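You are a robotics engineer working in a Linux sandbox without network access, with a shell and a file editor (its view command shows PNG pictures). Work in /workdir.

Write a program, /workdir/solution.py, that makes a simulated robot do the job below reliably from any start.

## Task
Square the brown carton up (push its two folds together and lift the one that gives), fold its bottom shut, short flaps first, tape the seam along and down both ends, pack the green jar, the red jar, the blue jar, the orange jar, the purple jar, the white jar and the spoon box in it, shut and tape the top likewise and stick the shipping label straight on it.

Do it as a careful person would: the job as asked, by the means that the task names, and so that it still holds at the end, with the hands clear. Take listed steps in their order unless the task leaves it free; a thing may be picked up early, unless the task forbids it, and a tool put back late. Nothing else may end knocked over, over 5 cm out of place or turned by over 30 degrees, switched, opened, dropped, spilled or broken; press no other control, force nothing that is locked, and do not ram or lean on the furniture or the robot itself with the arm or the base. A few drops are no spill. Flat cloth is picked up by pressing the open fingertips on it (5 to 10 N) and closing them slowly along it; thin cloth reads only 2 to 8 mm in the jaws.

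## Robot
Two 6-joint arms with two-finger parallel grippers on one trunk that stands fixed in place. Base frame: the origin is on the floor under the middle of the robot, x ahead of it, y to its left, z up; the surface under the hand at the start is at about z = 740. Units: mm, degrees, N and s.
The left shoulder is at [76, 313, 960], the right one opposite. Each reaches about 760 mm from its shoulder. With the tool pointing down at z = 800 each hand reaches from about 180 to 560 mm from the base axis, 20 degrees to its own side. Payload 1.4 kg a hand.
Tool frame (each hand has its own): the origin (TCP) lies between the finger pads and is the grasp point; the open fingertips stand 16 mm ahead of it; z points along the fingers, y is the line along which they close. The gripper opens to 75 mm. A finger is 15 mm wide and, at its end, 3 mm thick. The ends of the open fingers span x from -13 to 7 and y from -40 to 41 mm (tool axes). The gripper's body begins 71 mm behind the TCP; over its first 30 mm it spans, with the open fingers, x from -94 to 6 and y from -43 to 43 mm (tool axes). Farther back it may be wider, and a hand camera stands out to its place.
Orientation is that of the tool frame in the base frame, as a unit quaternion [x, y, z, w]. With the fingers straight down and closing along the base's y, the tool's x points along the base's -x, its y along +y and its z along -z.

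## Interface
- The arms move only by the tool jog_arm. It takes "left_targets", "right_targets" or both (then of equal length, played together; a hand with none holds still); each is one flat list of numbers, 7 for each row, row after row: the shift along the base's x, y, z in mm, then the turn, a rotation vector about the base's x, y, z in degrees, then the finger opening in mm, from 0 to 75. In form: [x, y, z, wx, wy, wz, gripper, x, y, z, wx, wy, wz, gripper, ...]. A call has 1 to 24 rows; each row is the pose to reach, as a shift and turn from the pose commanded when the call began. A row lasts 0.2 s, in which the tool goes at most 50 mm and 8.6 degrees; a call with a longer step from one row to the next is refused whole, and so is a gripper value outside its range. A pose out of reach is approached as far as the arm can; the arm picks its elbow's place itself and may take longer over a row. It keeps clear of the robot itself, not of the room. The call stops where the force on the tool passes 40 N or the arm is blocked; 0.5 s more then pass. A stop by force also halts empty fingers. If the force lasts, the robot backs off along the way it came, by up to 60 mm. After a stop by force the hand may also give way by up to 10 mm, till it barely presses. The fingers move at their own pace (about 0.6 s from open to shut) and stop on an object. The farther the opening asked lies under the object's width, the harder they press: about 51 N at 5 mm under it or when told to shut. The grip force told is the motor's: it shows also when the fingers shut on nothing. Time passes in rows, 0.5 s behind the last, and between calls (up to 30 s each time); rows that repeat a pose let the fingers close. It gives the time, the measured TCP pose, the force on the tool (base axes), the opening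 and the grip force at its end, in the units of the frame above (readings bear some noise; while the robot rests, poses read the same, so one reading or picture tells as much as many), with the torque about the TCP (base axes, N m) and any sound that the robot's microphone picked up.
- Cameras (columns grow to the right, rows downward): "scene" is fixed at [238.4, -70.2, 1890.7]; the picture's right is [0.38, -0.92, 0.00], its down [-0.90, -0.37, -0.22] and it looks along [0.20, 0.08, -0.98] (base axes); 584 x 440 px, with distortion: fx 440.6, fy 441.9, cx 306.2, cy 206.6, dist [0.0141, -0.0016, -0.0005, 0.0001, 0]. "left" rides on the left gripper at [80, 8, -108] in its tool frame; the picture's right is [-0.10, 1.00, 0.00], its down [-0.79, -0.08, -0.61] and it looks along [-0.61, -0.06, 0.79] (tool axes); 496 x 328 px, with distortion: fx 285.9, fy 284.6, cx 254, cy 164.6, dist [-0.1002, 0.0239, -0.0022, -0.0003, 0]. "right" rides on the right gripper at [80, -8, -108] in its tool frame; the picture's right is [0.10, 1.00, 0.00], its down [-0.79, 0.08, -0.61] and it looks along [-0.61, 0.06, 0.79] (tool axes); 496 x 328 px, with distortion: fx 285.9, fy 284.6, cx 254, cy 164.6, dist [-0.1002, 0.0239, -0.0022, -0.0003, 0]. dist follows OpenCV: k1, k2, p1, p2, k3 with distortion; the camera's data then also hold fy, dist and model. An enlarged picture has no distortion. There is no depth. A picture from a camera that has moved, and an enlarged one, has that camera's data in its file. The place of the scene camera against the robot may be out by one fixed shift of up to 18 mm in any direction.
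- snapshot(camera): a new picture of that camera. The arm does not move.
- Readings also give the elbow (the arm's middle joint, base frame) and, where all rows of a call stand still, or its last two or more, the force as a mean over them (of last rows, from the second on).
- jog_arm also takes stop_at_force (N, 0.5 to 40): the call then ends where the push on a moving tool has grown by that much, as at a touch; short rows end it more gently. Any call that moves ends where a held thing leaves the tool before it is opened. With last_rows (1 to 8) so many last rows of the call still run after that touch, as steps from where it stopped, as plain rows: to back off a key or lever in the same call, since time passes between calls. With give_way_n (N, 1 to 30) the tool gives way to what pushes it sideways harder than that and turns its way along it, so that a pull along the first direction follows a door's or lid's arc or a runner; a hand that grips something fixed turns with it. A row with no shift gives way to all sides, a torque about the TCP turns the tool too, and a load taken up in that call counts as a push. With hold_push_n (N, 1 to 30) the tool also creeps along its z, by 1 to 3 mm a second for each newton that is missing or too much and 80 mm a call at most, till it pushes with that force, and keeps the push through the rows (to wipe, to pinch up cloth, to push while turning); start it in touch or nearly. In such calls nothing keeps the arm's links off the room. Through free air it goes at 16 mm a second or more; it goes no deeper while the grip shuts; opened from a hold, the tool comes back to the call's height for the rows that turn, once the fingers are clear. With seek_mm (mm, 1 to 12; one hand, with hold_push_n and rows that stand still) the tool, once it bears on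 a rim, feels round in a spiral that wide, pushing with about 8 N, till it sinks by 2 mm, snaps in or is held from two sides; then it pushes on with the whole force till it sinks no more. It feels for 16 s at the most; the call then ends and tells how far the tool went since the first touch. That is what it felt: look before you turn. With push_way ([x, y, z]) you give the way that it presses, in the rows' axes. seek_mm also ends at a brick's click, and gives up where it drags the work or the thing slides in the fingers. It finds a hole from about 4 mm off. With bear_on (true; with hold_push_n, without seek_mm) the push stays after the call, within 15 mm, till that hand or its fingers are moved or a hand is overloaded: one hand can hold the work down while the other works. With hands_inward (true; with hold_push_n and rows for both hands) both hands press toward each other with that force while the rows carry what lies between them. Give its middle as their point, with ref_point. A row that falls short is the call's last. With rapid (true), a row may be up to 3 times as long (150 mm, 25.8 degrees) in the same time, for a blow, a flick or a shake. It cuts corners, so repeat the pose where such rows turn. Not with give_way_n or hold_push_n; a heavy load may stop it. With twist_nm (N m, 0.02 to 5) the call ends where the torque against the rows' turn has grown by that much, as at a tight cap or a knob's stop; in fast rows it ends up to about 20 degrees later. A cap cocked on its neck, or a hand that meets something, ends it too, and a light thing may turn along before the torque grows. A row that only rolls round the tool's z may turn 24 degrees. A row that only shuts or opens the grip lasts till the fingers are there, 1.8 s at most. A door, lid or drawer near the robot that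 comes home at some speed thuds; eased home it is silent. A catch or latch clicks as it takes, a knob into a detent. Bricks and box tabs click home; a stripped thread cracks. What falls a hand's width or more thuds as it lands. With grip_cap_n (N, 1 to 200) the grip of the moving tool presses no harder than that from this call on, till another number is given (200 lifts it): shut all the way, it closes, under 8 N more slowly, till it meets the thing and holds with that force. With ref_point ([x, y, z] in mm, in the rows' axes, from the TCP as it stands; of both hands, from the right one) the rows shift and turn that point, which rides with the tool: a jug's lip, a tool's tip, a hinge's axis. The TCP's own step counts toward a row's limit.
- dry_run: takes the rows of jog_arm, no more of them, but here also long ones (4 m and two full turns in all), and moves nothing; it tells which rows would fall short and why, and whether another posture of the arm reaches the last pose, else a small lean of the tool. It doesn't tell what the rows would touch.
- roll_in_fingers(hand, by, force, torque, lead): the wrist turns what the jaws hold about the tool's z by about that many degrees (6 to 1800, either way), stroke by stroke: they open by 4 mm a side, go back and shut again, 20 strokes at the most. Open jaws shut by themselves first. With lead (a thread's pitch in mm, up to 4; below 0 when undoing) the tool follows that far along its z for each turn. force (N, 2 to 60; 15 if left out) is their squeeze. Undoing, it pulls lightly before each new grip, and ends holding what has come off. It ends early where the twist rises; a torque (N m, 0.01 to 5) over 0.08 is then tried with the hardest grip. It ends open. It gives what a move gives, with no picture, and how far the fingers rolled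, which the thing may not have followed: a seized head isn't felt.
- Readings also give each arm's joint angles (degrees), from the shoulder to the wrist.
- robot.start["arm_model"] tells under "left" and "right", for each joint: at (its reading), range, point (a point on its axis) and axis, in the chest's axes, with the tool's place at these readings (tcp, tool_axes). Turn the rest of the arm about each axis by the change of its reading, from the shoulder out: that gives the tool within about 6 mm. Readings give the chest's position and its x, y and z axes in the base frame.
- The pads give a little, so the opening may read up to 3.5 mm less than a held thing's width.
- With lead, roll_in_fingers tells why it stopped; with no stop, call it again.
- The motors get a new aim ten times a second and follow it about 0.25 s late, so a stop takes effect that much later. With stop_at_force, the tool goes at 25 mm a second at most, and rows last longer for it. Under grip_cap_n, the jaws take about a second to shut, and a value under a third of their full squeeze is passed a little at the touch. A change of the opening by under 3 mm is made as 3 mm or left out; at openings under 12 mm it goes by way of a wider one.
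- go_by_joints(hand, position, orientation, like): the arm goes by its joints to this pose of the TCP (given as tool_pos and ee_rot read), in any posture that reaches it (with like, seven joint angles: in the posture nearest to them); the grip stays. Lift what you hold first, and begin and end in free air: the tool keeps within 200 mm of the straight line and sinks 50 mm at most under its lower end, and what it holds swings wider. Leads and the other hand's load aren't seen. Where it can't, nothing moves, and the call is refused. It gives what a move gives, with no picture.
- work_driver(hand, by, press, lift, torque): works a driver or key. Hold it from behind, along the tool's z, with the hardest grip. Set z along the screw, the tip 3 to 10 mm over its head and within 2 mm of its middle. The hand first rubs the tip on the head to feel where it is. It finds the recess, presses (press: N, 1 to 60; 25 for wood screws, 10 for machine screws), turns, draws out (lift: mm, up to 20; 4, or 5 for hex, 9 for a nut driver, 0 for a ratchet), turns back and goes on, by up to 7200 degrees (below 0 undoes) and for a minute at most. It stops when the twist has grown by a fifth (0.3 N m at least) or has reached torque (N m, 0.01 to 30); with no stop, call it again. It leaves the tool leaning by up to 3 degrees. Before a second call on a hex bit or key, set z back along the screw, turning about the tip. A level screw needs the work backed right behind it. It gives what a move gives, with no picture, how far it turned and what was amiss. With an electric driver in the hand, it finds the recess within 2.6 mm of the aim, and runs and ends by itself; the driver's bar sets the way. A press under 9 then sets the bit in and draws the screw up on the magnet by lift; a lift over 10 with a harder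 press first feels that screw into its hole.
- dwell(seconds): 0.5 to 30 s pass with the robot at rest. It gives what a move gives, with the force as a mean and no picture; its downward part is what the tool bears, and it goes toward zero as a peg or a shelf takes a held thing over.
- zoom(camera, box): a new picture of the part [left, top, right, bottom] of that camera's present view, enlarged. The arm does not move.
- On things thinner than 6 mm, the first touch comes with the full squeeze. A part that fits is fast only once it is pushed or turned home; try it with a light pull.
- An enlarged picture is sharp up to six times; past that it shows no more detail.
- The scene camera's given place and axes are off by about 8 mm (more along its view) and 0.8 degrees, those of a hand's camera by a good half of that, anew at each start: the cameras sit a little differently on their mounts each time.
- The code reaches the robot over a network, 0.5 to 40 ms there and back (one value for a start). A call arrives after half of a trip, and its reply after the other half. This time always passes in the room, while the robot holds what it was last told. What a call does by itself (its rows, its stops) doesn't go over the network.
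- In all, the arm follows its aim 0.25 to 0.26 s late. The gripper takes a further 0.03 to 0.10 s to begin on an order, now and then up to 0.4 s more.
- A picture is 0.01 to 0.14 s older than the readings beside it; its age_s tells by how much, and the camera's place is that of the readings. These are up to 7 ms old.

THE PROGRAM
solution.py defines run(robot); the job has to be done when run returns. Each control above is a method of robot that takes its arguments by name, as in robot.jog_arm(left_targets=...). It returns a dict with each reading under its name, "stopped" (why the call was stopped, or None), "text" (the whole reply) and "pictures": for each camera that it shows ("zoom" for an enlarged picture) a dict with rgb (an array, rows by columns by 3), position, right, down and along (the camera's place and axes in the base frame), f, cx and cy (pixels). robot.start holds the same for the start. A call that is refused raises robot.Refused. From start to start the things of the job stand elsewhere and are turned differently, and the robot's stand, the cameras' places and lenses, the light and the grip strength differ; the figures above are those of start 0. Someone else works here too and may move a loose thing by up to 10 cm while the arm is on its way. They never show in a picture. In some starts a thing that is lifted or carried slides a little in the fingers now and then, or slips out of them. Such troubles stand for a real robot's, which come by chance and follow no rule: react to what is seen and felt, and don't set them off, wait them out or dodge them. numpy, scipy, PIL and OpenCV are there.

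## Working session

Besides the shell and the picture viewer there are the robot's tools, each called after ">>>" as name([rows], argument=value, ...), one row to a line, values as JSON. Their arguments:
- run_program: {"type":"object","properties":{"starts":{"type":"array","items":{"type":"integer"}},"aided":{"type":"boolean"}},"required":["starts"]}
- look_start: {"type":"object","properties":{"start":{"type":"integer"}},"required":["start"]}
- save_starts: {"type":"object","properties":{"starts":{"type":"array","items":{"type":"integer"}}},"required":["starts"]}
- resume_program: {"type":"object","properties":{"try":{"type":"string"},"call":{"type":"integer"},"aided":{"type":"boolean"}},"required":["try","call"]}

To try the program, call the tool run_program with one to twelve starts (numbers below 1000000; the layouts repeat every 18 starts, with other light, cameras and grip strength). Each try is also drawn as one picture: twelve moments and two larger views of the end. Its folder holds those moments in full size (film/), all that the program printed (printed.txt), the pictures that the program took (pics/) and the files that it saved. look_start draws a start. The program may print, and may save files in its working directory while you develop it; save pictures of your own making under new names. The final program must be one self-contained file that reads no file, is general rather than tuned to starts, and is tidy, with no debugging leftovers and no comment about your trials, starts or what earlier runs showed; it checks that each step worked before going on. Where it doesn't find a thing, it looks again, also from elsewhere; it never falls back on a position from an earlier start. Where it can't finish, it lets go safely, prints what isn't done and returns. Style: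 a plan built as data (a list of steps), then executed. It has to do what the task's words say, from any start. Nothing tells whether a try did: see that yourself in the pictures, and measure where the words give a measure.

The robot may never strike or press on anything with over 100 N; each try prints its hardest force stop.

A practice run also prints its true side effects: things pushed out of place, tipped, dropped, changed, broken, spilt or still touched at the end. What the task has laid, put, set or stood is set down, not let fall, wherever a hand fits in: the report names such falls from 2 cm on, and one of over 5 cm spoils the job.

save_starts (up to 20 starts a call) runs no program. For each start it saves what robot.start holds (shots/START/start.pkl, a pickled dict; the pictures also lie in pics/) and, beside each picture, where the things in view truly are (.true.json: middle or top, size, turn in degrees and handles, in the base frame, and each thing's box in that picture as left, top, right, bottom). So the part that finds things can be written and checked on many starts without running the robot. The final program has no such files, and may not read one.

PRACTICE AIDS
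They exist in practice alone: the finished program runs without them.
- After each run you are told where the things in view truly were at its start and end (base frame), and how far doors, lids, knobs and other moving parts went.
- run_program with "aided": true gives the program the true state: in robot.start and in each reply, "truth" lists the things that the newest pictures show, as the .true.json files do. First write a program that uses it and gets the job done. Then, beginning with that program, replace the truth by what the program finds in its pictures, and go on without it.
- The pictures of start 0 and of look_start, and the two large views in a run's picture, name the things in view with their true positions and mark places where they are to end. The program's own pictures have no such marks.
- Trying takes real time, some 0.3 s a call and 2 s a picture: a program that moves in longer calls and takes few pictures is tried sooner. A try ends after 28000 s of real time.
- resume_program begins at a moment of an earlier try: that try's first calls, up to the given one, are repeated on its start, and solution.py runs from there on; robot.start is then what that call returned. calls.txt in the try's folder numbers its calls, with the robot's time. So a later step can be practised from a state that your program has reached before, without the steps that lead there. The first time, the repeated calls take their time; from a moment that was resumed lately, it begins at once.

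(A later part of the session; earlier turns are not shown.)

>>> run_program(starts=[72,75,88,87,73,76,82,83,86,81], aided=true)

```text
start 72: the program ran to its end; ended at 1480 s after 761 calls; force stops 0; side effects: none; picture: runs/069_start72/film.png
truly, at the start (base frame, mm): brown carton middle [473.0, -45.0, 742.0], turned -90.0 degrees; green jar middle [455.0, 197.0, 768.0], turned 146.0 degrees; brown carton inside top [433.0, -45.0, 818.0], turned -90.0 degrees; red jar middle [469.0, 273.0, 768.0], turned 172.0 degrees; blue jar middle [709.0, 162.0, 768.0], turned -107.0 degrees; orange jar middle [555.0, 124.0, 768.0], turned 82.0 degrees; purple jar middle [627.0, -69.0, 768.0], turned -41.0 degrees; white jar middle [543.0, 217.0, 768.0], turned -95.0 degrees; spoon box middle [695.0, 247.0, 756.0], turned -154.0 degrees; shipping label middle [583.0, -515.0, 815.0], turned -90.0 degrees; brown carton left bottom flap middle [393.0, -10.0, 748.0], turned to 0.0 degrees (shut 90.0, open 0.0); brown carton front bottom flap middle [389.0, -45.0, 742.0], turned to 0.0 degrees (shut 90.0, open 0.0); brown carton back bottom flap middle [389.0, -195.0, 751.0], turned to 0.0 degrees (shut 90.0, open 0.0); brown carton left wall middle [473.0, -10.0, 748.0], turned to 2.0 degrees (shut 90.0, open 0.0); brown carton right bottom flap middle [393.0, -230.0, 744.0], turned to -0.0 degrees (shut 90.0, open 0.0); brown carton back wall middle [473.0, -195.0, 751.0], turned to 178.0 degrees (shut 90.0, open 0.0)
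truly, at the end (base frame, mm): brown carton middle [358.0, -376.0, 781.0], turned -79.0 degrees; green jar middle [455.0, 197.0, 768.0], turned 146.0 degrees; brown carton inside top [314.0, -356.0, 853.0], turned -79.0 degrees; blue jar middle [709.0, 162.0, 768.0], turned -107.0 degrees; orange jar middle [555.0, 124.0, 768.0], turned 82.0 degrees; purple jar middle [627.0, -69.0, 768.0], turned -41.0 degrees; white jar middle [543.0, 217.0, 768.0], turned -95.0 degrees; spoon box middle [695.0, 247.0, 756.0], turned -154.0 degrees; shipping label middle [583.0, -515.0, 815.0], turned -90.0 degrees; brown carton back wall middle [346.0, -310.0, 920.0], turned to 85.2 degrees (shut 90.0, open 0.0); brown carton back bottom flap middle [263.0, -325.0, 920.0], turned to -0.2 degrees (shut 90.0, open 0.0); brown carton back top flap middle [428.0, -294.0, 920.0], turned to 0.0 degrees (shut 90.0, open 0.0); brown carton right wall middle [371.0, -445.0, 891.0], turned to 94.8 degrees (shut 90.0, open 0.0); brown carton right bottom flap middle [293.0, -461.0, 892.0], turned to -1.3 degrees (shut 90.0, open 0.0); brown carton right top flap middle [450.0, -430.0, 891.0], turned to 0.0 degrees (shut 90.0, open 0.0); brown carton left wall middle [332.0, -240.0, 810.0], turned to 94.8 degrees (shut 90.0, open 0.0)
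truly, parts that move: brown carton left bottom flap turns from 90 (shut) to 0 (open) degrees: 0 at the start, 0 to 0.9 on the way, 0.7 at the end; brown carton front bottom flap turns from 90 (shut) to 0 (open) degrees: 0 at the start, 0 to 0.2 on the way, 0.2 at the end; brown carton back bottom flap turns from 90 (shut) to 0 (open) degrees: 0 at the start, -0.2 to 0 on the way, -0.2 at the end; brown carton left wall turns from 90 (shut) to 0 (open) degrees: 2 at the start, 2 to 135 on the way, 94.8 at the end; brown carton right bottom flap turns from 90 (shut) to 0 (open) degrees: -0 at the start, -3.8 to 0.1 on the way, -1.3 at the end; brown carton back wall turns from 90 (shut) to 0 (open) degrees: 178 at the start, 45 to 178 on the way, 85.2 at the end; brown carton right wall turns from 90 (shut) to 0 (open) degrees: 2 at the start, 2 to 135 on the way, 94.8 at the end; brown carton back top flap turns from 90 (shut) to 0 (open) degrees: 0 at the start, 0 to 0 on the way, 0 at the end
FAILED 3 square the carton up ['the carton is not to be seen', 'the carton is not to be seen', 'the carton is not to be seen', 'the carton is not to be seen', 'the carton is not to be seen', 'the carton is not to be seen']

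start 75: the program ran to its end; ended at 2364 s after 1251 calls; force stops 0; side effects: none; picture: runs/069_start75/film.png
truly, at the start (base frame, mm): green jar middle [309.0, 398.0, 768.0], turned -144.0 degrees; brown carton inside top [227.0, 223.0, 818.0], turned -96.0 degrees; red jar middle [221.0, 419.0, 768.0], turned 1.0 degrees; blue jar middle [390.0, 338.0, 768.0], turned -163.0 degrees; orange jar middle [511.0, 254.0, 768.0], turned 48.0 degrees; purple jar middle [489.0, 92.0, 768.0], turned 45.0 degrees; white jar middle [408.0, 430.0, 768.0], turned 112.0 degrees; spoon box middle [591.0, 379.0, 756.0], turned -8.0 degrees; shipping label middle [416.0, -333.0, 815.0], turned -88.0 degrees; brown carton back wall middle [251.0, 69.0, 751.0], turned to 178.0 degrees (shut 90.0, open 0.0); brown carton back top flap middle [334.0, 60.0, 751.0], turned to 0.0 degrees (shut 90.0, open 0.0); brown carton back bottom flap middle [167.0, 79.0, 751.0], turned to 0.0 degrees (shut 90.0, open 0.0); brown carton left wall middle [270.0, 253.0, 748.0], turned to 2.0 degrees (shut 90.0, open 0.0); brown carton left top flap middle [350.0, 245.0, 748.0], turned to -0.0 degrees (shut 90.0, open 0.0); brown carton front top flap middle [350.0, 209.0, 742.0], turned to -0.0 degrees (shut 90.0, open 0.0); brown carton left bottom flap middle [191.0, 262.0, 748.0], turned to 0.0 degrees (shut 90.0, open 0.0)
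truly, at the end (base frame, mm): brown carton middle [496.0, 130.0, 787.0], turned -50.0 degrees; shipping label middle [415.0, 59.0, 835.0], turned 40.0 degrees; label feeder middle [442.0, -332.0, 777.0], turned -88.0 degrees; brown carton left top flap middle [391.0, 137.0, 829.0], turned to 90.0 degrees (shut 90.0, open 0.0); brown carton left wall middle [366.0, 166.0, 787.0], turned to 89.1 degrees (shut 90.0, open 0.0); bearing bush middle [358.0, -510.0, 749.0], turned -90.0 degrees; red tape gun middle [360.0, -175.0, 769.0], turned 5.0 degrees; thrust washer middle [423.0, -510.0, 743.0], turned -90.0 degrees; brown carton front top flap middle [467.0, 106.0, 833.0], turned to 90.2 degrees (shut 90.0, open 0.0); brown carton back top flap middle [409.0, 55.0, 833.0], turned to 90.3 degrees (shut 90.0, open 0.0); brown carton left bottom flap middle [391.0, 137.0, 745.0], turned to 89.7 degrees (shut 90.0, open 0.0); thumb nut middle [418.0, -580.0, 747.0], turned -90.0 degrees; red baby shorts middle [384.0, 620.0, 768.0], its own corners (two of the hem, then the upper outer ends) [[366.0, 565.0, 745.0], [330.0, 636.0, 745.0], [388.0, 659.0, 745.0], [420.0, 665.0, 746.0]], the middle of its top edge [375.0, 697.0, 773.0], 33% lying open; laundry basket middle [388.0, 625.0, 772.0], turned -90.0 degrees; brown carton back wall middle [379.0, 30.0, 787.0], turned to 90.9 degrees (shut 90.0, open 0.0); mill bowl middle [543.0, -605.0, 790.0], turned -90.0 degrees
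truly, parts that move: brown carton back wall turns from 90 (shut) to 0 (open) degrees: 178 at the start, 45 to 178 on the way, 90.9 at the end; brown carton back top flap turns from 90 (shut) to 0 (open) degrees: 0 at the start, -1.9 to 90.3 on the way, 90.3 at the end; brown carton back bottom flap turns from 90 (shut) to 0 (open) degrees: 0 at the start, -1.5 to 90.4 on the way, 90 at the end; brown carton left wall turns from 90 (shut) to 0 (open) degrees: 2 at the start, 2 to 135 on the way, 89.1 at the end; brown carton left top flap turns from 90 (shut) to 0 (open) degrees: -0 at the start, -95.3 to 92 on the way, 90 at the end; brown carton front top flap turns from 90 (shut) to 0 (open) degrees: -0 at the start, -1.5 to 90.3 on the way, 90.2 at the end; brown carton left bottom flap turns from 90 (shut) to 0 (open) degrees: 0 at the start, 0 to 159.1 on the way, 89.7 at the end; brown carton front bottom flap turns from 90 (shut) to 0 (open) degrees: 0 at the start, -1.5 to 90.4 on the way, 90 at the end
done ['the tape did not stick', 'the white jar is no longer where it was']

start 88: the program ran to its end; ended at 2340 s after 1203 calls; force stops 0; side effects: none; picture: runs/069_start88/film.png
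truly, at the start (base frame, mm): brown carton middle [501.0, 17.0, 742.0], turned -93.0 degrees; green jar middle [388.0, 210.0, 768.0], turned 134.0 degrees; brown carton inside top [461.0, 19.0, 818.0], turned -93.0 degrees; red jar middle [516.0, 181.0, 768.0], turned -175.0 degrees; blue jar middle [724.0, 23.0, 768.0], turned 27.0 degrees; orange jar middle [689.0, 119.0, 768.0], turned -80.0 degrees; purple jar middle [772.0, 159.0, 768.0], turned 164.0 degrees; white jar middle [506.0, 267.0, 768.0], turned 1.0 degrees; spoon box middle [660.0, 228.0, 756.0], turned 128.0 degrees; shipping label middle [543.0, -477.0, 815.0], turned -85.0 degrees; brown carton back bottom flap middle [410.0, -129.0, 751.0], turned to 0.0 degrees (shut 90.0, open 0.0); brown carton right bottom flap middle [413.0, -164.0, 744.0], turned to -0.0 degrees (shut 90.0, open 0.0); brown carton front bottom flap middle [417.0, 21.0, 742.0], turned to 0.0 degrees (shut 90.0, open 0.0); brown carton left bottom flap middle [423.0, 56.0, 748.0], turned to 0.0 degrees (shut 90.0, open 0.0); brown carton back wall middle [494.0, -133.0, 751.0], turned to 178.0 degrees (shut 90.0, open 0.0); brown carton right wall middle [492.0, -168.0, 744.0], turned to 2.0 degrees (shut 90.0, open 0.0)
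truly, at the end (base frame, mm): brown carton middle [552.0, 4.0, 787.0], turned -55.0 degrees; shipping label middle [460.0, -61.0, 835.0], turned 34.0 degrees; red tape gun middle [552.0, -325.0, 769.0], turned -2.0 degrees; brown carton back top flap middle [461.0, -66.0, 833.0], turned to 90.3 degrees (shut 90.0, open 0.0); label feeder middle [569.0, -475.0, 777.0], turned -85.0 degrees; brown carton back wall middle [429.0, -88.0, 787.0], turned to 92.6 degrees (shut 90.0, open 0.0); brown carton right top flap middle [531.0, -103.0, 829.0], turned to 90.0 degrees (shut 90.0, open 0.0); red baby shorts middle [584.0, 470.0, 768.0], its own corners (two of the hem, then the upper outer ends) [[566.0, 415.0, 745.0], [530.0, 486.0, 745.0], [588.0, 509.0, 745.0], [620.0, 514.0, 746.0]], the middle of its top edge [575.0, 547.0, 773.0], 33% lying open; laundry basket middle [588.0, 475.0, 772.0], turned -90.0 degrees; brown carton right wall middle [554.0, -134.0, 787.0], turned to 87.4 degrees (shut 90.0, open 0.0); brown carton left wall middle [427.0, 50.0, 787.0], turned to 87.4 degrees (shut 90.0, open 0.0); brown carton left top flap middle [450.0, 20.0, 829.0], turned to 89.9 degrees (shut 90.0, open 0.0); brown carton back bottom flap middle [461.0, -66.0, 742.0], turned to 90.0 degrees (shut 90.0, open 0.0); brown carton front top flap middle [521.0, -17.0, 833.0], turned to 90.2 degrees (shut 90.0, open 0.0)
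truly, parts that move: brown carton back bottom flap turns from 90 (shut) to 0 (open) degrees: 0 at the start, -1.4 to 90.4 on the way, 90 at the end; brown carton right bottom flap turns from 90 (shut) to 0 (open) degrees: -0 at the start, -0 to 161.7 on the way, 89.7 at the end; brown carton front bottom flap turns from 90 (shut) to 0 (open) degrees: 0 at the start, -1.3 to 90.4 on the way, 90 at the end; brown carton left bottom flap turns from 90 (shut) to 0 (open) degrees: 0 at the start, 0 to 164.8 on the way, 89.7 at the end; brown carton back wall turns from 90 (shut) to 0 (open) degrees: 178 at the start, 45 to 178 on the way, 92.6 at the end; brown carton right wall turns from 90 (shut) to 0 (open) degrees: 2 at the start, 2 to 135 on the way, 87.4 at the end; brown carton left wall turns from 90 (shut) to 0 (open) degrees: 2 at the start, 2 to 135 on the way, 87.4 at the end; brown carton left top flap turns from 90 (shut) to 0 (open) degrees: 0 at the start, -92.8 to 97.5 on the way, 89.9 at the end
done ['the flaps did not go as far as they should', 'the orange jar is no longer where it was', 'the white jar is no longer where it was']

start 87: the program ran to its end; ended at 3794 s after 2077 calls; force stops 0; side effects: none; picture: runs/069_start87/film.png
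truly, at the start (base frame, mm): brown carton middle [424.0, -54.0, 742.0], turned -71.0 degrees; green jar middle [711.0, 191.0, 768.0], turned -175.0 degrees; brown carton inside top [386.0, -67.0, 818.0], turned -71.0 degrees; red jar middle [358.0, 265.0, 768.0], turned 6.0 degrees; blue jar middle [364.0, 118.0, 768.0], turned -105.0 degrees; orange jar middle [450.0, 205.0, 768.0], turned 178.0 degrees; purple jar middle [530.0, 228.0, 768.0], turned -121.0 degrees; white jar middle [541.0, 129.0, 768.0], turned 56.0 degrees; spoon box middle [637.0, 143.0, 756.0], turned 74.0 degrees; shipping label middle [590.0, -524.0, 815.0], turned -85.0 degrees; brown carton front bottom flap middle [344.0, -81.0, 742.0], turned to 0.0 degrees (shut 90.0, open 0.0); brown carton left bottom flap middle [337.0, -47.0, 748.0], turned to 0.0 degrees (shut 90.0, open 0.0); brown carton back bottom flap middle [394.0, -223.0, 751.0], turned to 0.0 degrees (shut 90.0, open 0.0); brown carton left wall middle [412.0, -21.0, 748.0], turned to 2.0 degrees (shut 90.0, open 0.0); brown carton back wall middle [473.0, -195.0, 751.0], turned to 178.0 degrees (shut 90.0, open 0.0); brown carton left top flap middle [487.0, 6.0, 748.0], turned to 0.0 degrees (shut 90.0, open 0.0)
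truly, at the end (base frame, mm): brown carton middle [523.0, 58.0, 787.0], turned -61.0 degrees; shipping label middle [425.0, 5.0, 835.0], turned 31.0 degrees; red tape gun middle [501.0, -373.0, 769.0], turned -2.0 degrees; red baby shorts middle [534.0, 420.0, 768.0], its own corners (two of the hem, then the upper outer ends) [[516.0, 365.0, 745.0], [480.0, 436.0, 745.0], [538.0, 459.0, 745.0], [570.0, 464.0, 746.0]], the middle of its top edge [525.0, 497.0, 773.0], 33% lying open; brown carton left top flap middle [422.0, 82.0, 829.0], turned to 89.9 degrees (shut 90.0, open 0.0); brown carton left wall middle [402.0, 115.0, 787.0], turned to 87.5 degrees (shut 90.0, open 0.0); laundry basket middle [538.0, 425.0, 772.0], turned -90.0 degrees; brown carton right top flap middle [492.0, -47.0, 829.0], turned to 89.9 degrees (shut 90.0, open 0.0); brown carton front top flap middle [489.0, 39.0, 833.0], turned to 90.2 degrees (shut 90.0, open 0.0); brown carton left bottom flap middle [422.0, 82.0, 745.0], turned to 89.7 degrees (shut 90.0, open 0.0); brown carton right wall middle [512.0, -80.0, 787.0], turned to 87.5 degrees (shut 90.0, open 0.0); brown carton back top flap middle [425.0, -4.0, 833.0], turned to 90.2 degrees (shut 90.0, open 0.0); brown carton back wall middle [392.0, -23.0, 787.0], turned to 92.5 degrees (shut 90.0, open 0.0); label feeder middle [616.0, -522.0, 777.0], turned -85.0 degrees
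truly, parts that move: brown carton front bottom flap turns from 90 (shut) to 0 (open) degrees: 0 at the start, -1.5 to 90.3 on the way, 90 at the end; brown carton left bottom flap turns from 90 (shut) to 0 (open) degrees: 0 at the start, 0 to 159.8 on the way, 89.7 at the end; brown carton back bottom flap turns from 90 (shut) to 0 (open) degrees: 0 at the start, -1.5 to 90.3 on the way, 90 at the end; brown carton left wall turns from 90 (shut) to 0 (open) degrees: 2 at the start, 2 to 135 on the way, 87.5 at the end; brown carton back wall turns from 90 (shut) to 0 (open) degrees: 178 at the start, 45 to 178 on the way, 92.5 at the end; brown carton left top flap turns from 90 (shut) to 0 (open) degrees: 0 at the start, -93.1 to 98.6 on the way, 89.9 at the end; brown carton front top flap turns from 90 (shut) to 0 (open) degrees: 0 at the start, -3.3 to 90.3 on the way, 90.2 at the end; brown carton right bottom flap turns from 90 (shut) to 0 (open) degrees: -0 at the start, -0 to 161 on the way, 89.7 at the end
done ['stopped in row 5 (right hand): the held thing left the tool;', 'the tape did not stick', 'the tape did not stick', 'an arm fell short of its aim', 'the tape did not stick', 'stopped in row 7 (left hand): the held thing left the tool; ', 'an arm fell short of its aim', 'an arm fell short of its aim', 'stopped in row 11 (left hand): the arm was blocked (hand on ', 'an arm fell short of its aim', 'an arm fell short of its aim']

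start 73: the program ran to its end; ended at 2043 s after 1161 calls; force stops 0; side effects: parcel green broken; parcel green was dropped, not set down; picture: runs/069_start73/film.png
truly, at the start (base frame, mm): brown carton middle [440.0, 66.0, 742.0], turned -81.0 degrees; green jar middle [291.0, 191.0, 768.0], turned -155.0 degrees; brown carton inside top [401.0, 60.0, 818.0], turned -81.0 degrees; red jar middle [297.0, 366.0, 768.0], turned -118.0 degrees; blue jar middle [317.0, 278.0, 768.0], turned -106.0 degrees; orange jar middle [409.0, 305.0, 768.0], turned 154.0 degrees; purple jar middle [590.0, 89.0, 768.0], turned 136.0 degrees; white jar middle [652.0, 331.0, 768.0], turned -111.0 degrees; spoon box middle [526.0, 259.0, 756.0], turned 46.0 degrees; shipping label middle [589.0, -420.0, 815.0], turned -101.0 degrees; brown carton front bottom flap middle [357.0, 54.0, 742.0], turned to 0.0 degrees (shut 90.0, open 0.0); brown carton left bottom flap middle [356.0, 89.0, 748.0], turned to 0.0 degrees (shut 90.0, open 0.0); brown carton back bottom flap middle [380.0, -95.0, 751.0], turned to 0.0 degrees (shut 90.0, open 0.0); brown carton right bottom flap middle [389.0, -129.0, 744.0], turned to -0.0 degrees (shut 90.0, open 0.0); brown carton left wall middle [435.0, 101.0, 748.0], turned to 2.0 degrees (shut 90.0, open 0.0); brown carton back wall middle [463.0, -82.0, 751.0], turned to 178.0 degrees (shut 90.0, open 0.0)
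truly, at the end (base frame, mm): brown carton middle [431.0, 19.0, 787.0], turned -89.0 degrees; green jar middle [5500.0, -1901.0, -59972.0], turned -170.0 degrees; brown carton inside top [354.0, 19.0, 748.0], turned -89.0 degrees; red jar middle [297.0, 366.0, 768.0], turned -118.0 degrees; blue jar middle [317.0, 278.0, 768.0], turned -106.0 degrees; orange jar middle [409.0, 305.0, 768.0], turned 154.0 degrees; purple jar middle [594.0, 88.0, 768.0], turned 141.0 degrees; white jar middle [652.0, 331.0, 768.0], turned -111.0 degrees; spoon box middle [526.0, 259.0, 756.0], turned 46.0 degrees; shipping label middle [589.0, -420.0, 815.0], turned -101.0 degrees; brown carton left top flap middle [353.0, 161.0, 853.0], turned to -50.6 degrees (shut 90.0, open 0.0); red tape gun middle [270.0, -287.0, 769.0], turned 94.0 degrees; brown carton right top flap middle [355.0, -121.0, 854.0], turned to -50.0 degrees (shut 90.0, open 0.0); brown carton left wall middle [353.0, 132.0, 787.0], turned to 90.8 degrees (shut 90.0, open 0.0); red baby shorts middle [484.0, 520.0, 768.0], its own corners (two of the hem, then the upper outer ends) [[466.0, 465.0, 745.0], [430.0, 536.0, 745.0], [488.0, 559.0, 745.0], [520.0, 564.0, 746.0]], the middle of its top edge [475.0, 597.0, 773.0], 33% lying open; brown carton right wall middle [355.0, -92.0, 787.0], turned to 90.8 degrees (shut 90.0, open 0.0)
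truly, parts that move: brown carton front bottom flap turns from 90 (shut) to 0 (open) degrees: 0 at the start, -1.5 to 90.3 on the way, 90.2 at the end; brown carton left bottom flap turns from 90 (shut) to 0 (open) degrees: 0 at the start, 0 to 160.6 on the way, 89.9 at the end; brown carton back bottom flap turns from 90 (shut) to 0 (open) degrees: 0 at the start, -1.1 to 90.3 on the way, 90.1 at the end; brown carton right bottom flap turns from 90 (shut) to 0 (open) degrees: -0 at the start, -0 to 160.9 on the way, 89.9 at the end; brown carton left wall turns from 90 (shut) to 0 (open) degrees: 2 at the start, 2 to 135 on the way, 90.8 at the end; brown carton back wall turns from 90 (shut) to 0 (open) degrees: 178 at the start, 45 to 178 on the way, 89.2 at the end; brown carton left top flap turns from 90 (shut) to 0 (open) degrees: 0 at the start, -94.5 to 0 on the way, -50.6 at the end; brown carton front top flap turns from 90 (shut) to 0 (open) degrees: 0 at the start, -0.4 to 0.6 on the way, 0.3 at the end
FAILED 9 pack the green jar ['the hands missed the folds', 'the hands missed the folds', 'the hands missed the folds', 'the hands missed the folds', 'the hands missed the folds', 'the tape did not go down the far end', 'the green jar is not to be seen', 'the green jar is not to be seen', 'the green jar is not to be seen', 'the green jar is not to be seen', 'the green jar is not to be seen', 'the green jar is not to be seen', 'the green jar is not to be seen']

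start 76: the program ran to its end; ended at 2051 s after 1080 calls; force stops 0; side effects: none; picture: runs/069_start76/film.png
truly, at the start (base frame, mm): brown carton middle [415.0, 54.0, 742.0], turned -78.0 degrees; green jar middle [485.0, 230.0, 768.0], turned -31.0 degrees; brown carton inside top [377.0, 46.0, 818.0], turned -78.0 degrees; red jar middle [351.0, 425.0, 768.0], turned -67.0 degrees; blue jar middle [574.0, 292.0, 768.0], turned 163.0 degrees; orange jar middle [773.0, 245.0, 768.0], turned 43.0 degrees; purple jar middle [373.0, 234.0, 768.0], turned -100.0 degrees; white jar middle [450.0, 319.0, 768.0], turned 18.0 degrees; spoon box middle [664.0, 230.0, 756.0], turned -86.0 degrees; shipping label middle [673.0, -432.0, 815.0], turned -95.0 degrees; brown carton back bottom flap middle [365.0, -110.0, 751.0], turned to 0.0 degrees (shut 90.0, open 0.0); brown carton front bottom flap middle [334.0, 37.0, 742.0], turned to 0.0 degrees (shut 90.0, open 0.0); brown carton left bottom flap middle [330.0, 72.0, 748.0], turned to 0.0 degrees (shut 90.0, open 0.0); brown carton right bottom flap middle [376.0, -143.0, 744.0], turned to -0.0 degrees (shut 90.0, open 0.0); brown carton back wall middle [447.0, -92.0, 751.0], turned to 178.0 degrees (shut 90.0, open 0.0); brown carton left wall middle [408.0, 89.0, 748.0], turned to 2.0 degrees (shut 90.0, open 0.0)
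truly, at the end (base frame, mm): brown carton middle [500.0, 15.0, 787.0], turned -42.0 degrees; shipping label middle [423.0, -60.0, 835.0], turned 49.0 degrees; red tape gun middle [506.0, -281.0, 769.0], turned 0.0 degrees; brown carton back top flap middle [420.0, -69.0, 833.0], turned to 90.3 degrees (shut 90.0, open 0.0); brown carton back wall middle [394.0, -97.0, 787.0], turned to 89.2 degrees (shut 90.0, open 0.0); brown carton right top flap middle [502.0, -90.0, 829.0], turned to 90.0 degrees (shut 90.0, open 0.0); red baby shorts middle [534.0, 520.0, 768.0], its own corners (two of the hem, then the upper outer ends) [[516.0, 465.0, 745.0], [480.0, 536.0, 745.0], [538.0, 559.0, 745.0], [570.0, 564.0, 746.0]], the middle of its top edge [525.0, 597.0, 773.0], 33% lying open; laundry basket middle [538.0, 525.0, 772.0], turned -90.0 degrees; brown carton right wall middle [529.0, -116.0, 787.0], turned to 90.8 degrees (shut 90.0, open 0.0); brown carton left top flap middle [392.0, 8.0, 829.0], turned to 90.0 degrees (shut 90.0, open 0.0); brown carton left wall middle [364.0, 35.0, 787.0], turned to 90.8 degrees (shut 90.0, open 0.0); brown carton front top flap middle [474.0, -13.0, 833.0], turned to 90.2 degrees (shut 90.0, open 0.0); brown carton back bottom flap middle [420.0, -69.0, 742.0], turned to 90.0 degrees (shut 90.0, open 0.0); bearing bush middle [508.0, -610.0, 749.0], turned -90.0 degrees
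truly, parts that move: brown carton back bottom flap turns from 90 (shut) to 0 (open) degrees: 0 at the start, -0.6 to 90.4 on the way, 90 at the end; brown carton front bottom flap turns from 90 (shut) to 0 (open) degrees: 0 at the start, -0.6 to 90.4 on the way, 90 at the end; brown carton left bottom flap turns from 90 (shut) to 0 (open) degrees: 0 at the start, 0 to 160.5 on the way, 89.7 at the end; brown carton right bottom flap turns from 90 (shut) to 0 (open) degrees: -0 at the start, -0 to 162.1 on the way, 89.7 at the end; brown carton back wall turns from 90 (shut) to 0 (open) degrees: 178 at the start, 45 to 178 on the way, 89.2 at the end; brown carton left wall turns from 90 (shut) to 0 (open) degrees: 2 at the start, 2 to 135 on the way, 90.8 at the end; brown carton left top flap turns from 90 (shut) to 0 (open) degrees: 0 at the start, -92.6 to 97.8 on the way, 90 at the end; brown carton right wall turns from 90 (shut) to 0 (open) degrees: 2 at the start, 2 to 135 on the way, 90.8 at the end
done ['the spoon box is no longer where it was']

start 82: the program ran to its end; ended at 2438 s after 1251 calls; force stops 0; side effects: none; picture: runs/069_start82/film.png
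truly, at the start (base frame, mm): brown carton middle [316.0, 127.0, 742.0], turned -95.0 degrees; green jar middle [331.0, 339.0, 768.0], turned -8.0 degrees; brown carton inside top [277.0, 130.0, 818.0], turned -95.0 degrees; red jar middle [266.0, 451.0, 768.0], turned -167.0 degrees; blue jar middle [442.0, 340.0, 768.0], turned -86.0 degrees; orange jar middle [417.0, 423.0, 768.0], turned -1.0 degrees; purple jar middle [554.0, 241.0, 768.0], turned -138.0 degrees; white jar middle [535.0, 364.0, 768.0], turned -43.0 degrees; spoon box middle [647.0, 368.0, 756.0], turned 48.0 degrees; shipping label middle [472.0, -327.0, 815.0], turned -93.0 degrees; brown carton back wall middle [302.0, -23.0, 751.0], turned to 178.0 degrees (shut 90.0, open 0.0); brown carton back bottom flap middle [219.0, -15.0, 751.0], turned to 0.0 degrees (shut 90.0, open 0.0); brown carton back top flap middle [386.0, -30.0, 751.0], turned to 0.0 degrees (shut 90.0, open 0.0); brown carton front bottom flap middle [233.0, 135.0, 742.0], turned to 0.0 degrees (shut 90.0, open 0.0); brown carton left wall middle [320.0, 162.0, 748.0], turned to 2.0 degrees (shut 90.0, open 0.0); brown carton left bottom flap middle [240.0, 169.0, 748.0], turned to 0.0 degrees (shut 90.0, open 0.0)
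truly, at the end (base frame, mm): brown carton middle [484.0, 132.0, 787.0], turned -27.0 degrees; shipping label middle [435.0, 33.0, 835.0], turned -117.0 degrees; label feeder middle [498.0, -328.0, 777.0], turned -93.0 degrees; brown carton left top flap middle [387.0, 97.0, 829.0], turned to 90.0 degrees (shut 90.0, open 0.0); bearing bush middle [408.0, -510.0, 749.0], turned -90.0 degrees; red tape gun middle [432.0, -174.0, 769.0], turned -2.0 degrees; brown carton left wall middle [352.0, 113.0, 787.0], turned to 87.4 degrees (shut 90.0, open 0.0); brown carton front top flap middle [466.0, 98.0, 833.0], turned to 90.2 degrees (shut 90.0, open 0.0); thrust washer middle [473.0, -510.0, 743.0], turned -90.0 degrees; thumb nut middle [403.0, -580.0, 747.0], turned -90.0 degrees; thumb nut middle [468.0, -580.0, 747.0], turned -90.0 degrees; brown carton back top flap middle [437.0, 26.0, 833.0], turned to 90.3 degrees (shut 90.0, open 0.0); red baby shorts middle [434.0, 620.0, 768.0], its own corners (two of the hem, then the upper outer ends) [[416.0, 565.0, 745.0], [380.0, 636.0, 745.0], [438.0, 659.0, 745.0], [470.0, 665.0, 746.0]], the middle of its top edge [425.0, 698.0, 773.0], 33% lying open; laundry basket middle [438.0, 625.0, 772.0], turned -90.0 degrees; brown carton front bottom flap middle [466.0, 98.0, 742.0], turned to 90.0 degrees (shut 90.0, open 0.0); brown carton right top flap middle [517.0, 27.0, 829.0], turned to 90.0 degrees (shut 90.0, open 0.0)
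truly, parts that move: brown carton back wall turns from 90 (shut) to 0 (open) degrees: 178 at the start, 45 to 178 on the way, 92.6 at the end; brown carton back bottom flap turns from 90 (shut) to 0 (open) degrees: 0 at the start, 0 to 90.4 on the way, 90 at the end; brown carton back top flap turns from 90 (shut) to 0 (open) degrees: 0 at the start, -1.5 to 90.3 on the way, 90.3 at the end; brown carton front bottom flap turns from 90 (shut) to 0 (open) degrees: 0 at the start, 0 to 90.4 on the way, 90 at the end; brown carton left wall turns from 90 (shut) to 0 (open) degrees: 2 at the start, 2 to 135 on the way, 87.4 at the end; brown carton left bottom flap turns from 90 (shut) to 0 (open) degrees: 0 at the start, 0 to 162.1 on the way, 89.7 at the end; brown carton left top flap turns from 90 (shut) to 0 (open) degrees: 0 at the start, -94.3 to 91.7 on the way, 90 at the end; brown carton front top flap turns from 90 (shut) to 0 (open) degrees: 0 at the start, -1.4 to 90.3 on the way, 90.2 at the end
done ['the hand missed the spoon box', 'stopped in row 1 (left hand): the held thing left the tool; ']

start 83: the program ran to its end; ended at 1813 s after 1016 calls; force stops 0; side effects: none; picture: runs/069_start83/film.png
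truly, at the start (base frame, mm): brown carton middle [453.0, 146.0, 742.0], turned -67.0 degrees; green jar middle [368.0, 428.0, 768.0], turned 82.0 degrees; brown carton inside top [417.0, 130.0, 818.0], turned -67.0 degrees; red jar middle [291.0, 497.0, 768.0], turned -23.0 degrees; blue jar middle [498.0, 322.0, 768.0], turned 129.0 degrees; orange jar middle [393.0, 333.0, 768.0], turned 56.0 degrees; purple jar middle [644.0, 96.0, 768.0], turned 82.0 degrees; white jar middle [545.0, 448.0, 768.0], turned 82.0 degrees; spoon box middle [594.0, 217.0, 756.0], turned 111.0 degrees; shipping label middle [577.0, -328.0, 815.0], turned -94.0 degrees; brown carton front bottom flap middle [376.0, 113.0, 742.0], turned to 0.0 degrees (shut 90.0, open 0.0); brown carton back bottom flap middle [435.0, -25.0, 751.0], turned to 0.0 degrees (shut 90.0, open 0.0); brown carton left bottom flap middle [366.0, 147.0, 748.0], turned to 0.0 degrees (shut 90.0, open 0.0); brown carton back wall middle [512.0, 8.0, 751.0], turned to 178.0 degrees (shut 90.0, open 0.0); brown carton left wall middle [439.0, 178.0, 748.0], turned to 2.0 degrees (shut 90.0, open 0.0); brown carton left top flap middle [513.0, 210.0, 748.0], turned to 0.0 degrees (shut 90.0, open 0.0)
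truly, at the end (base frame, mm): brown carton middle [483.0, 108.0, 787.0], turned -93.0 degrees; green jar middle [373.0, 198.0, 775.0], turned 73.0 degrees; brown carton inside top [406.0, 111.0, 748.0], turned -93.0 degrees; red jar middle [437.0, 195.0, 775.0], turned -143.0 degrees; blue jar middle [374.0, 150.0, 775.0], turned 31.0 degrees; orange jar middle [435.0, 147.0, 775.0], turned -144.0 degrees; purple jar middle [381.0, 103.0, 771.0], turned -116.0 degrees; white jar middle [545.0, 448.0, 768.0], turned 82.0 degrees; spoon box middle [594.0, 217.0, 756.0], turned 111.0 degrees; shipping label middle [577.0, -328.0, 815.0], turned -94.0 degrees; brown carton left top flap middle [413.0, 252.0, 853.0], turned to -50.4 degrees (shut 90.0, open 0.0); brown carton back top flap middle [328.0, 114.0, 871.0], turned to -1.5 degrees (shut 90.0, open 0.0); brown carton left wall middle [412.0, 222.0, 787.0], turned to 89.2 degrees (shut 90.0, open 0.0); red tape gun middle [311.0, -220.0, 769.0], turned 92.0 degrees; brown carton front top flap middle [484.0, 108.0, 871.0], turned to -1.3 degrees (shut 90.0, open 0.0); brown carton back wall middle [329.0, 114.0, 787.0], turned to 90.8 degrees (shut 90.0, open 0.0)
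truly, parts that move: brown carton front bottom flap turns from 90 (shut) to 0 (open) degrees: 0 at the start, -1.5 to 90.4 on the way, 90.1 at the end; brown carton back bottom flap turns from 90 (shut) to 0 (open) degrees: 0 at the start, -1.5 to 90.4 on the way, 90 at the end; brown carton left bottom flap turns from 90 (shut) to 0 (open) degrees: 0 at the start, 0 to 160.4 on the way, 89.8 at the end; brown carton back wall turns from 90 (shut) to 0 (open) degrees: 178 at the start, 45 to 178 on the way, 90.8 at the end; brown carton left wall turns from 90 (shut) to 0 (open) degrees: 2 at the start, 2 to 135 on the way, 89.2 at the end; brown carton left top flap turns from 90 (shut) to 0 (open) degrees: 0 at the start, -95 to 0 on the way, -50.4 at the end; brown carton front top flap turns from 90 (shut) to 0 (open) degrees: 0 at the start, -1.5 to 1.7 on the way, -1.3 at the end; brown carton back top flap turns from 90 (shut) to 0 (open) degrees: 0 at the start, -1.5 to 1.3 on the way, -1.5 at the end
FAILED 14 pack the white jar ['the white jar is not to be seen', 'the white jar is not to be seen', 'the white jar is not to be seen', 'the white jar is not to be seen', 'the white jar is not to be seen', 'the white jar is not to be seen']

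start 86: the program ran to its end; ended at 762 s after 389 calls; force stops 0; side effects: none; picture: runs/069_start86/film.png
truly, at the start (base frame, mm): brown carton middle [518.0, 53.0, 742.0], turned -90.0 degrees; green jar middle [374.0, 224.0, 768.0], turned -52.0 degrees; brown carton inside top [479.0, 53.0, 818.0], turned -90.0 degrees; red jar middle [458.0, 225.0, 768.0], turned 3.0 degrees; blue jar middle [702.0, 64.0, 768.0], turned 65.0 degrees; orange jar middle [780.0, 287.0, 768.0], turned -125.0 degrees; purple jar middle [577.0, 264.0, 768.0], turned -51.0 degrees; white jar middle [679.0, 214.0, 768.0], turned -2.0 degrees; spoon box middle [703.0, 315.0, 756.0], turned 92.0 degrees; shipping label middle [549.0, -434.0, 815.0], turned -85.0 degrees; brown carton back bottom flap middle [434.0, -96.0, 751.0], turned to 0.0 degrees (shut 90.0, open 0.0); brown carton front bottom flap middle [435.0, 54.0, 742.0], turned to 0.0 degrees (shut 90.0, open 0.0); brown carton back wall middle [518.0, -97.0, 751.0], turned to 178.0 degrees (shut 90.0, open 0.0); brown carton left bottom flap middle [439.0, 89.0, 748.0], turned to 0.0 degrees (shut 90.0, open 0.0); brown carton left wall middle [519.0, 88.0, 748.0], turned to 2.0 degrees (shut 90.0, open 0.0); brown carton back top flap middle [601.0, -97.0, 751.0], turned to 0.0 degrees (shut 90.0, open 0.0)
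truly, at the end (base frame, mm): brown carton middle [365.0, -21.0, 861.0], turned -86.0 degrees; green jar middle [374.0, 224.0, 768.0], turned -52.0 degrees; brown carton inside top [441.0, -15.0, 901.0], turned -86.0 degrees; red jar middle [458.0, 225.0, 768.0], turned 3.0 degrees; blue jar middle [702.0, 64.0, 768.0], turned 65.0 degrees; orange jar middle [780.0, 287.0, 768.0], turned -125.0 degrees; purple jar middle [577.0, 264.0, 768.0], turned -51.0 degrees; white jar middle [679.0, 214.0, 768.0], turned -2.0 degrees; spoon box middle [703.0, 315.0, 756.0], turned 92.0 degrees; shipping label middle [549.0, -434.0, 815.0], turned -85.0 degrees; brown carton right wall middle [450.0, -130.0, 861.0], turned to 87.4 degrees (shut 90.0, open 0.0); brown carton right bottom flap middle [448.0, -92.0, 903.0], turned to 89.9 degrees (shut 90.0, open 0.0); brown carton left wall middle [433.0, 93.0, 861.0], turned to 87.4 degrees (shut 90.0, open 0.0); brown carton left bottom flap middle [434.0, 55.0, 903.0], turned to 89.7 degrees (shut 90.0, open 0.0); brown carton front bottom flap middle [393.0, -19.0, 932.0], turned to 48.6 degrees (shut 90.0, open 0.0); brown carton right top flap middle [450.0, -130.0, 782.0], turned to -0.0 degrees (shut 90.0, open 0.0)
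truly, parts that move: brown carton back bottom flap turns from 90 (shut) to 0 (open) degrees: 0 at the start, 0 to 90.3 on the way, 48.7 at the end; brown carton front bottom flap turns from 90 (shut) to 0 (open) degrees: 0 at the start, 0 to 90.3 on the way, 48.6 at the end; brown carton back wall turns from 90 (shut) to 0 (open) degrees: 178 at the start, 45 to 178 on the way, 92.6 at the end; brown carton left bottom flap turns from 90 (shut) to 0 (open) degrees: 0 at the start, 0 to 159.9 on the way, 89.7 at the end; brown carton left wall turns from 90 (shut) to 0 (open) degrees: 2 at the start, 2 to 135 on the way, 87.4 at the end; brown carton back top flap turns from 90 (shut) to 0 (open) degrees: 0 at the start, 0 to 0 on the way, 0 at the end; brown carton left top flap turns from 90 (shut) to 0 (open) degrees: 0 at the start, 0 to 0 on the way, -0 at the end; brown carton front top flap turns from 90 (shut) to 0 (open) degrees: 0 at the start, 0 to 0 on the way, 0 at the end
FAILED 6 tape the bottom ['there is no room for the hands', 'there is no room for the hands', 'there is no room for the hands', 'there is no room for the hands', 'there is no room for the hands', 'there is no room for the hands']

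start 81: the program ran to its end; ended at 749 s after 416 calls; force stops 2, the hardest at 60 N; side effects: none; picture: runs/069_start81/film.png
truly, at the start (base frame, mm): brown carton middle [430.0, 155.0, 742.0], turned -76.0 degrees; green jar middle [324.0, 321.0, 768.0], turned 72.0 degrees; brown carton inside top [392.0, 145.0, 818.0], turned -76.0 degrees; red jar middle [364.0, 442.0, 768.0], turned -91.0 degrees; blue jar middle [465.0, 333.0, 768.0], turned 164.0 degrees; orange jar middle [647.0, 453.0, 768.0], turned -46.0 degrees; purple jar middle [616.0, 215.0, 768.0], turned 99.0 degrees; white jar middle [474.0, 458.0, 768.0], turned -22.0 degrees; spoon box middle [549.0, 391.0, 756.0], turned -81.0 degrees; shipping label middle [564.0, -332.0, 815.0], turned -83.0 degrees; brown carton back bottom flap middle [386.0, -11.0, 751.0], turned to 0.0 degrees (shut 90.0, open 0.0); brown carton front bottom flap middle [349.0, 134.0, 742.0], turned to 0.0 degrees (shut 90.0, open 0.0); brown carton right bottom flap middle [398.0, -44.0, 744.0], turned to -0.0 degrees (shut 90.0, open 0.0); brown carton left bottom flap middle [344.0, 169.0, 748.0], turned to 0.0 degrees (shut 90.0, open 0.0); brown carton back wall middle [467.0, 10.0, 751.0], turned to 178.0 degrees (shut 90.0, open 0.0); brown carton left wall middle [421.0, 189.0, 748.0], turned to 2.0 degrees (shut 90.0, open 0.0)
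truly, at the end (base frame, mm): brown carton middle [226.0, 329.0, 857.0], turned -91.0 degrees; green jar middle [320.0, 460.0, 768.0], turned 62.0 degrees; brown carton inside top [301.0, 328.0, 899.0], turned -91.0 degrees; red jar middle [367.0, 458.0, 768.0], turned -92.0 degrees; blue jar middle [465.0, 333.0, 768.0], turned 164.0 degrees; white jar middle [474.0, 458.0, 768.0], turned -22.0 degrees; spoon box middle [549.0, 391.0, 756.0], turned -81.0 degrees; shipping label middle [564.0, -332.0, 815.0], turned -83.0 degrees; brown carton back bottom flap middle [377.0, 321.0, 945.0], turned to -0.9 degrees (shut 90.0, open 0.0); brown carton front bottom flap middle [223.0, 329.0, 941.0], turned to -0.5 degrees (shut 90.0, open 0.0); brown carton left bottom flap middle [301.0, 399.0, 894.0], turned to 100.0 degrees (shut 90.0, open 0.0); brown carton right bottom flap middle [299.0, 224.0, 937.0], turned to 16.8 degrees (shut 90.0, open 0.0); brown carton back wall middle [379.0, 321.0, 861.0], turned to 92.6 degrees (shut 90.0, open 0.0); brown carton left wall middle [304.0, 437.0, 859.0], turned to 87.4 degrees (shut 90.0, open 0.0); brown carton right wall middle [301.0, 213.0, 859.0], turned to 87.4 degrees (shut 90.0, open 0.0); brown carton back top flap middle [377.0, 321.0, 778.0], turned to 6.9 degrees (shut 90.0, open 0.0)
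truly, parts that move: brown carton back bottom flap turns from 90 (shut) to 0 (open) degrees: 0 at the start, -2.3 to 0 on the way, -0.9 at the end; brown carton front bottom flap turns from 90 (shut) to 0 (open) degrees: 0 at the start, -5.1 to 0.3 on the way, -0.5 at the end; brown carton right bottom flap turns from 90 (shut) to 0 (open) degrees: -0 at the start, -0 to 20 on the way, 16.8 at the end; brown carton left bottom flap turns from 90 (shut) to 0 (open) degrees: 0 at the start, 0 to 161.9 on the way, 100 at the end; brown carton back wall turns from 90 (shut) to 0 (open) degrees: 178 at the start, 45 to 178 on the way, 92.6 at the end; brown carton left wall turns from 90 (shut) to 0 (open) degrees: 2 at the start, 2 to 135 on the way, 87.4 at the end; brown carton left top flap turns from 90 (shut) to 0 (open) degrees: 0 at the start, -0.2 to 3.3 on the way, 3.3 at the end; brown carton front top flap turns from 90 (shut) to 0 (open) degrees: 0 at the start, -0.5 to 0.8 on the way, -0.5 at the end
FAILED 5 fold the bottom shut ['the flaps did not go as far as they should', 'the flaps did not go as far as they should', 'stopped in row 18 (left hand): the force on the tool passed ', 'stopped in row 15 (left hand): the force on the tool passed ', 'the left camera cannot get there', 'the left camera cannot get there']
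```

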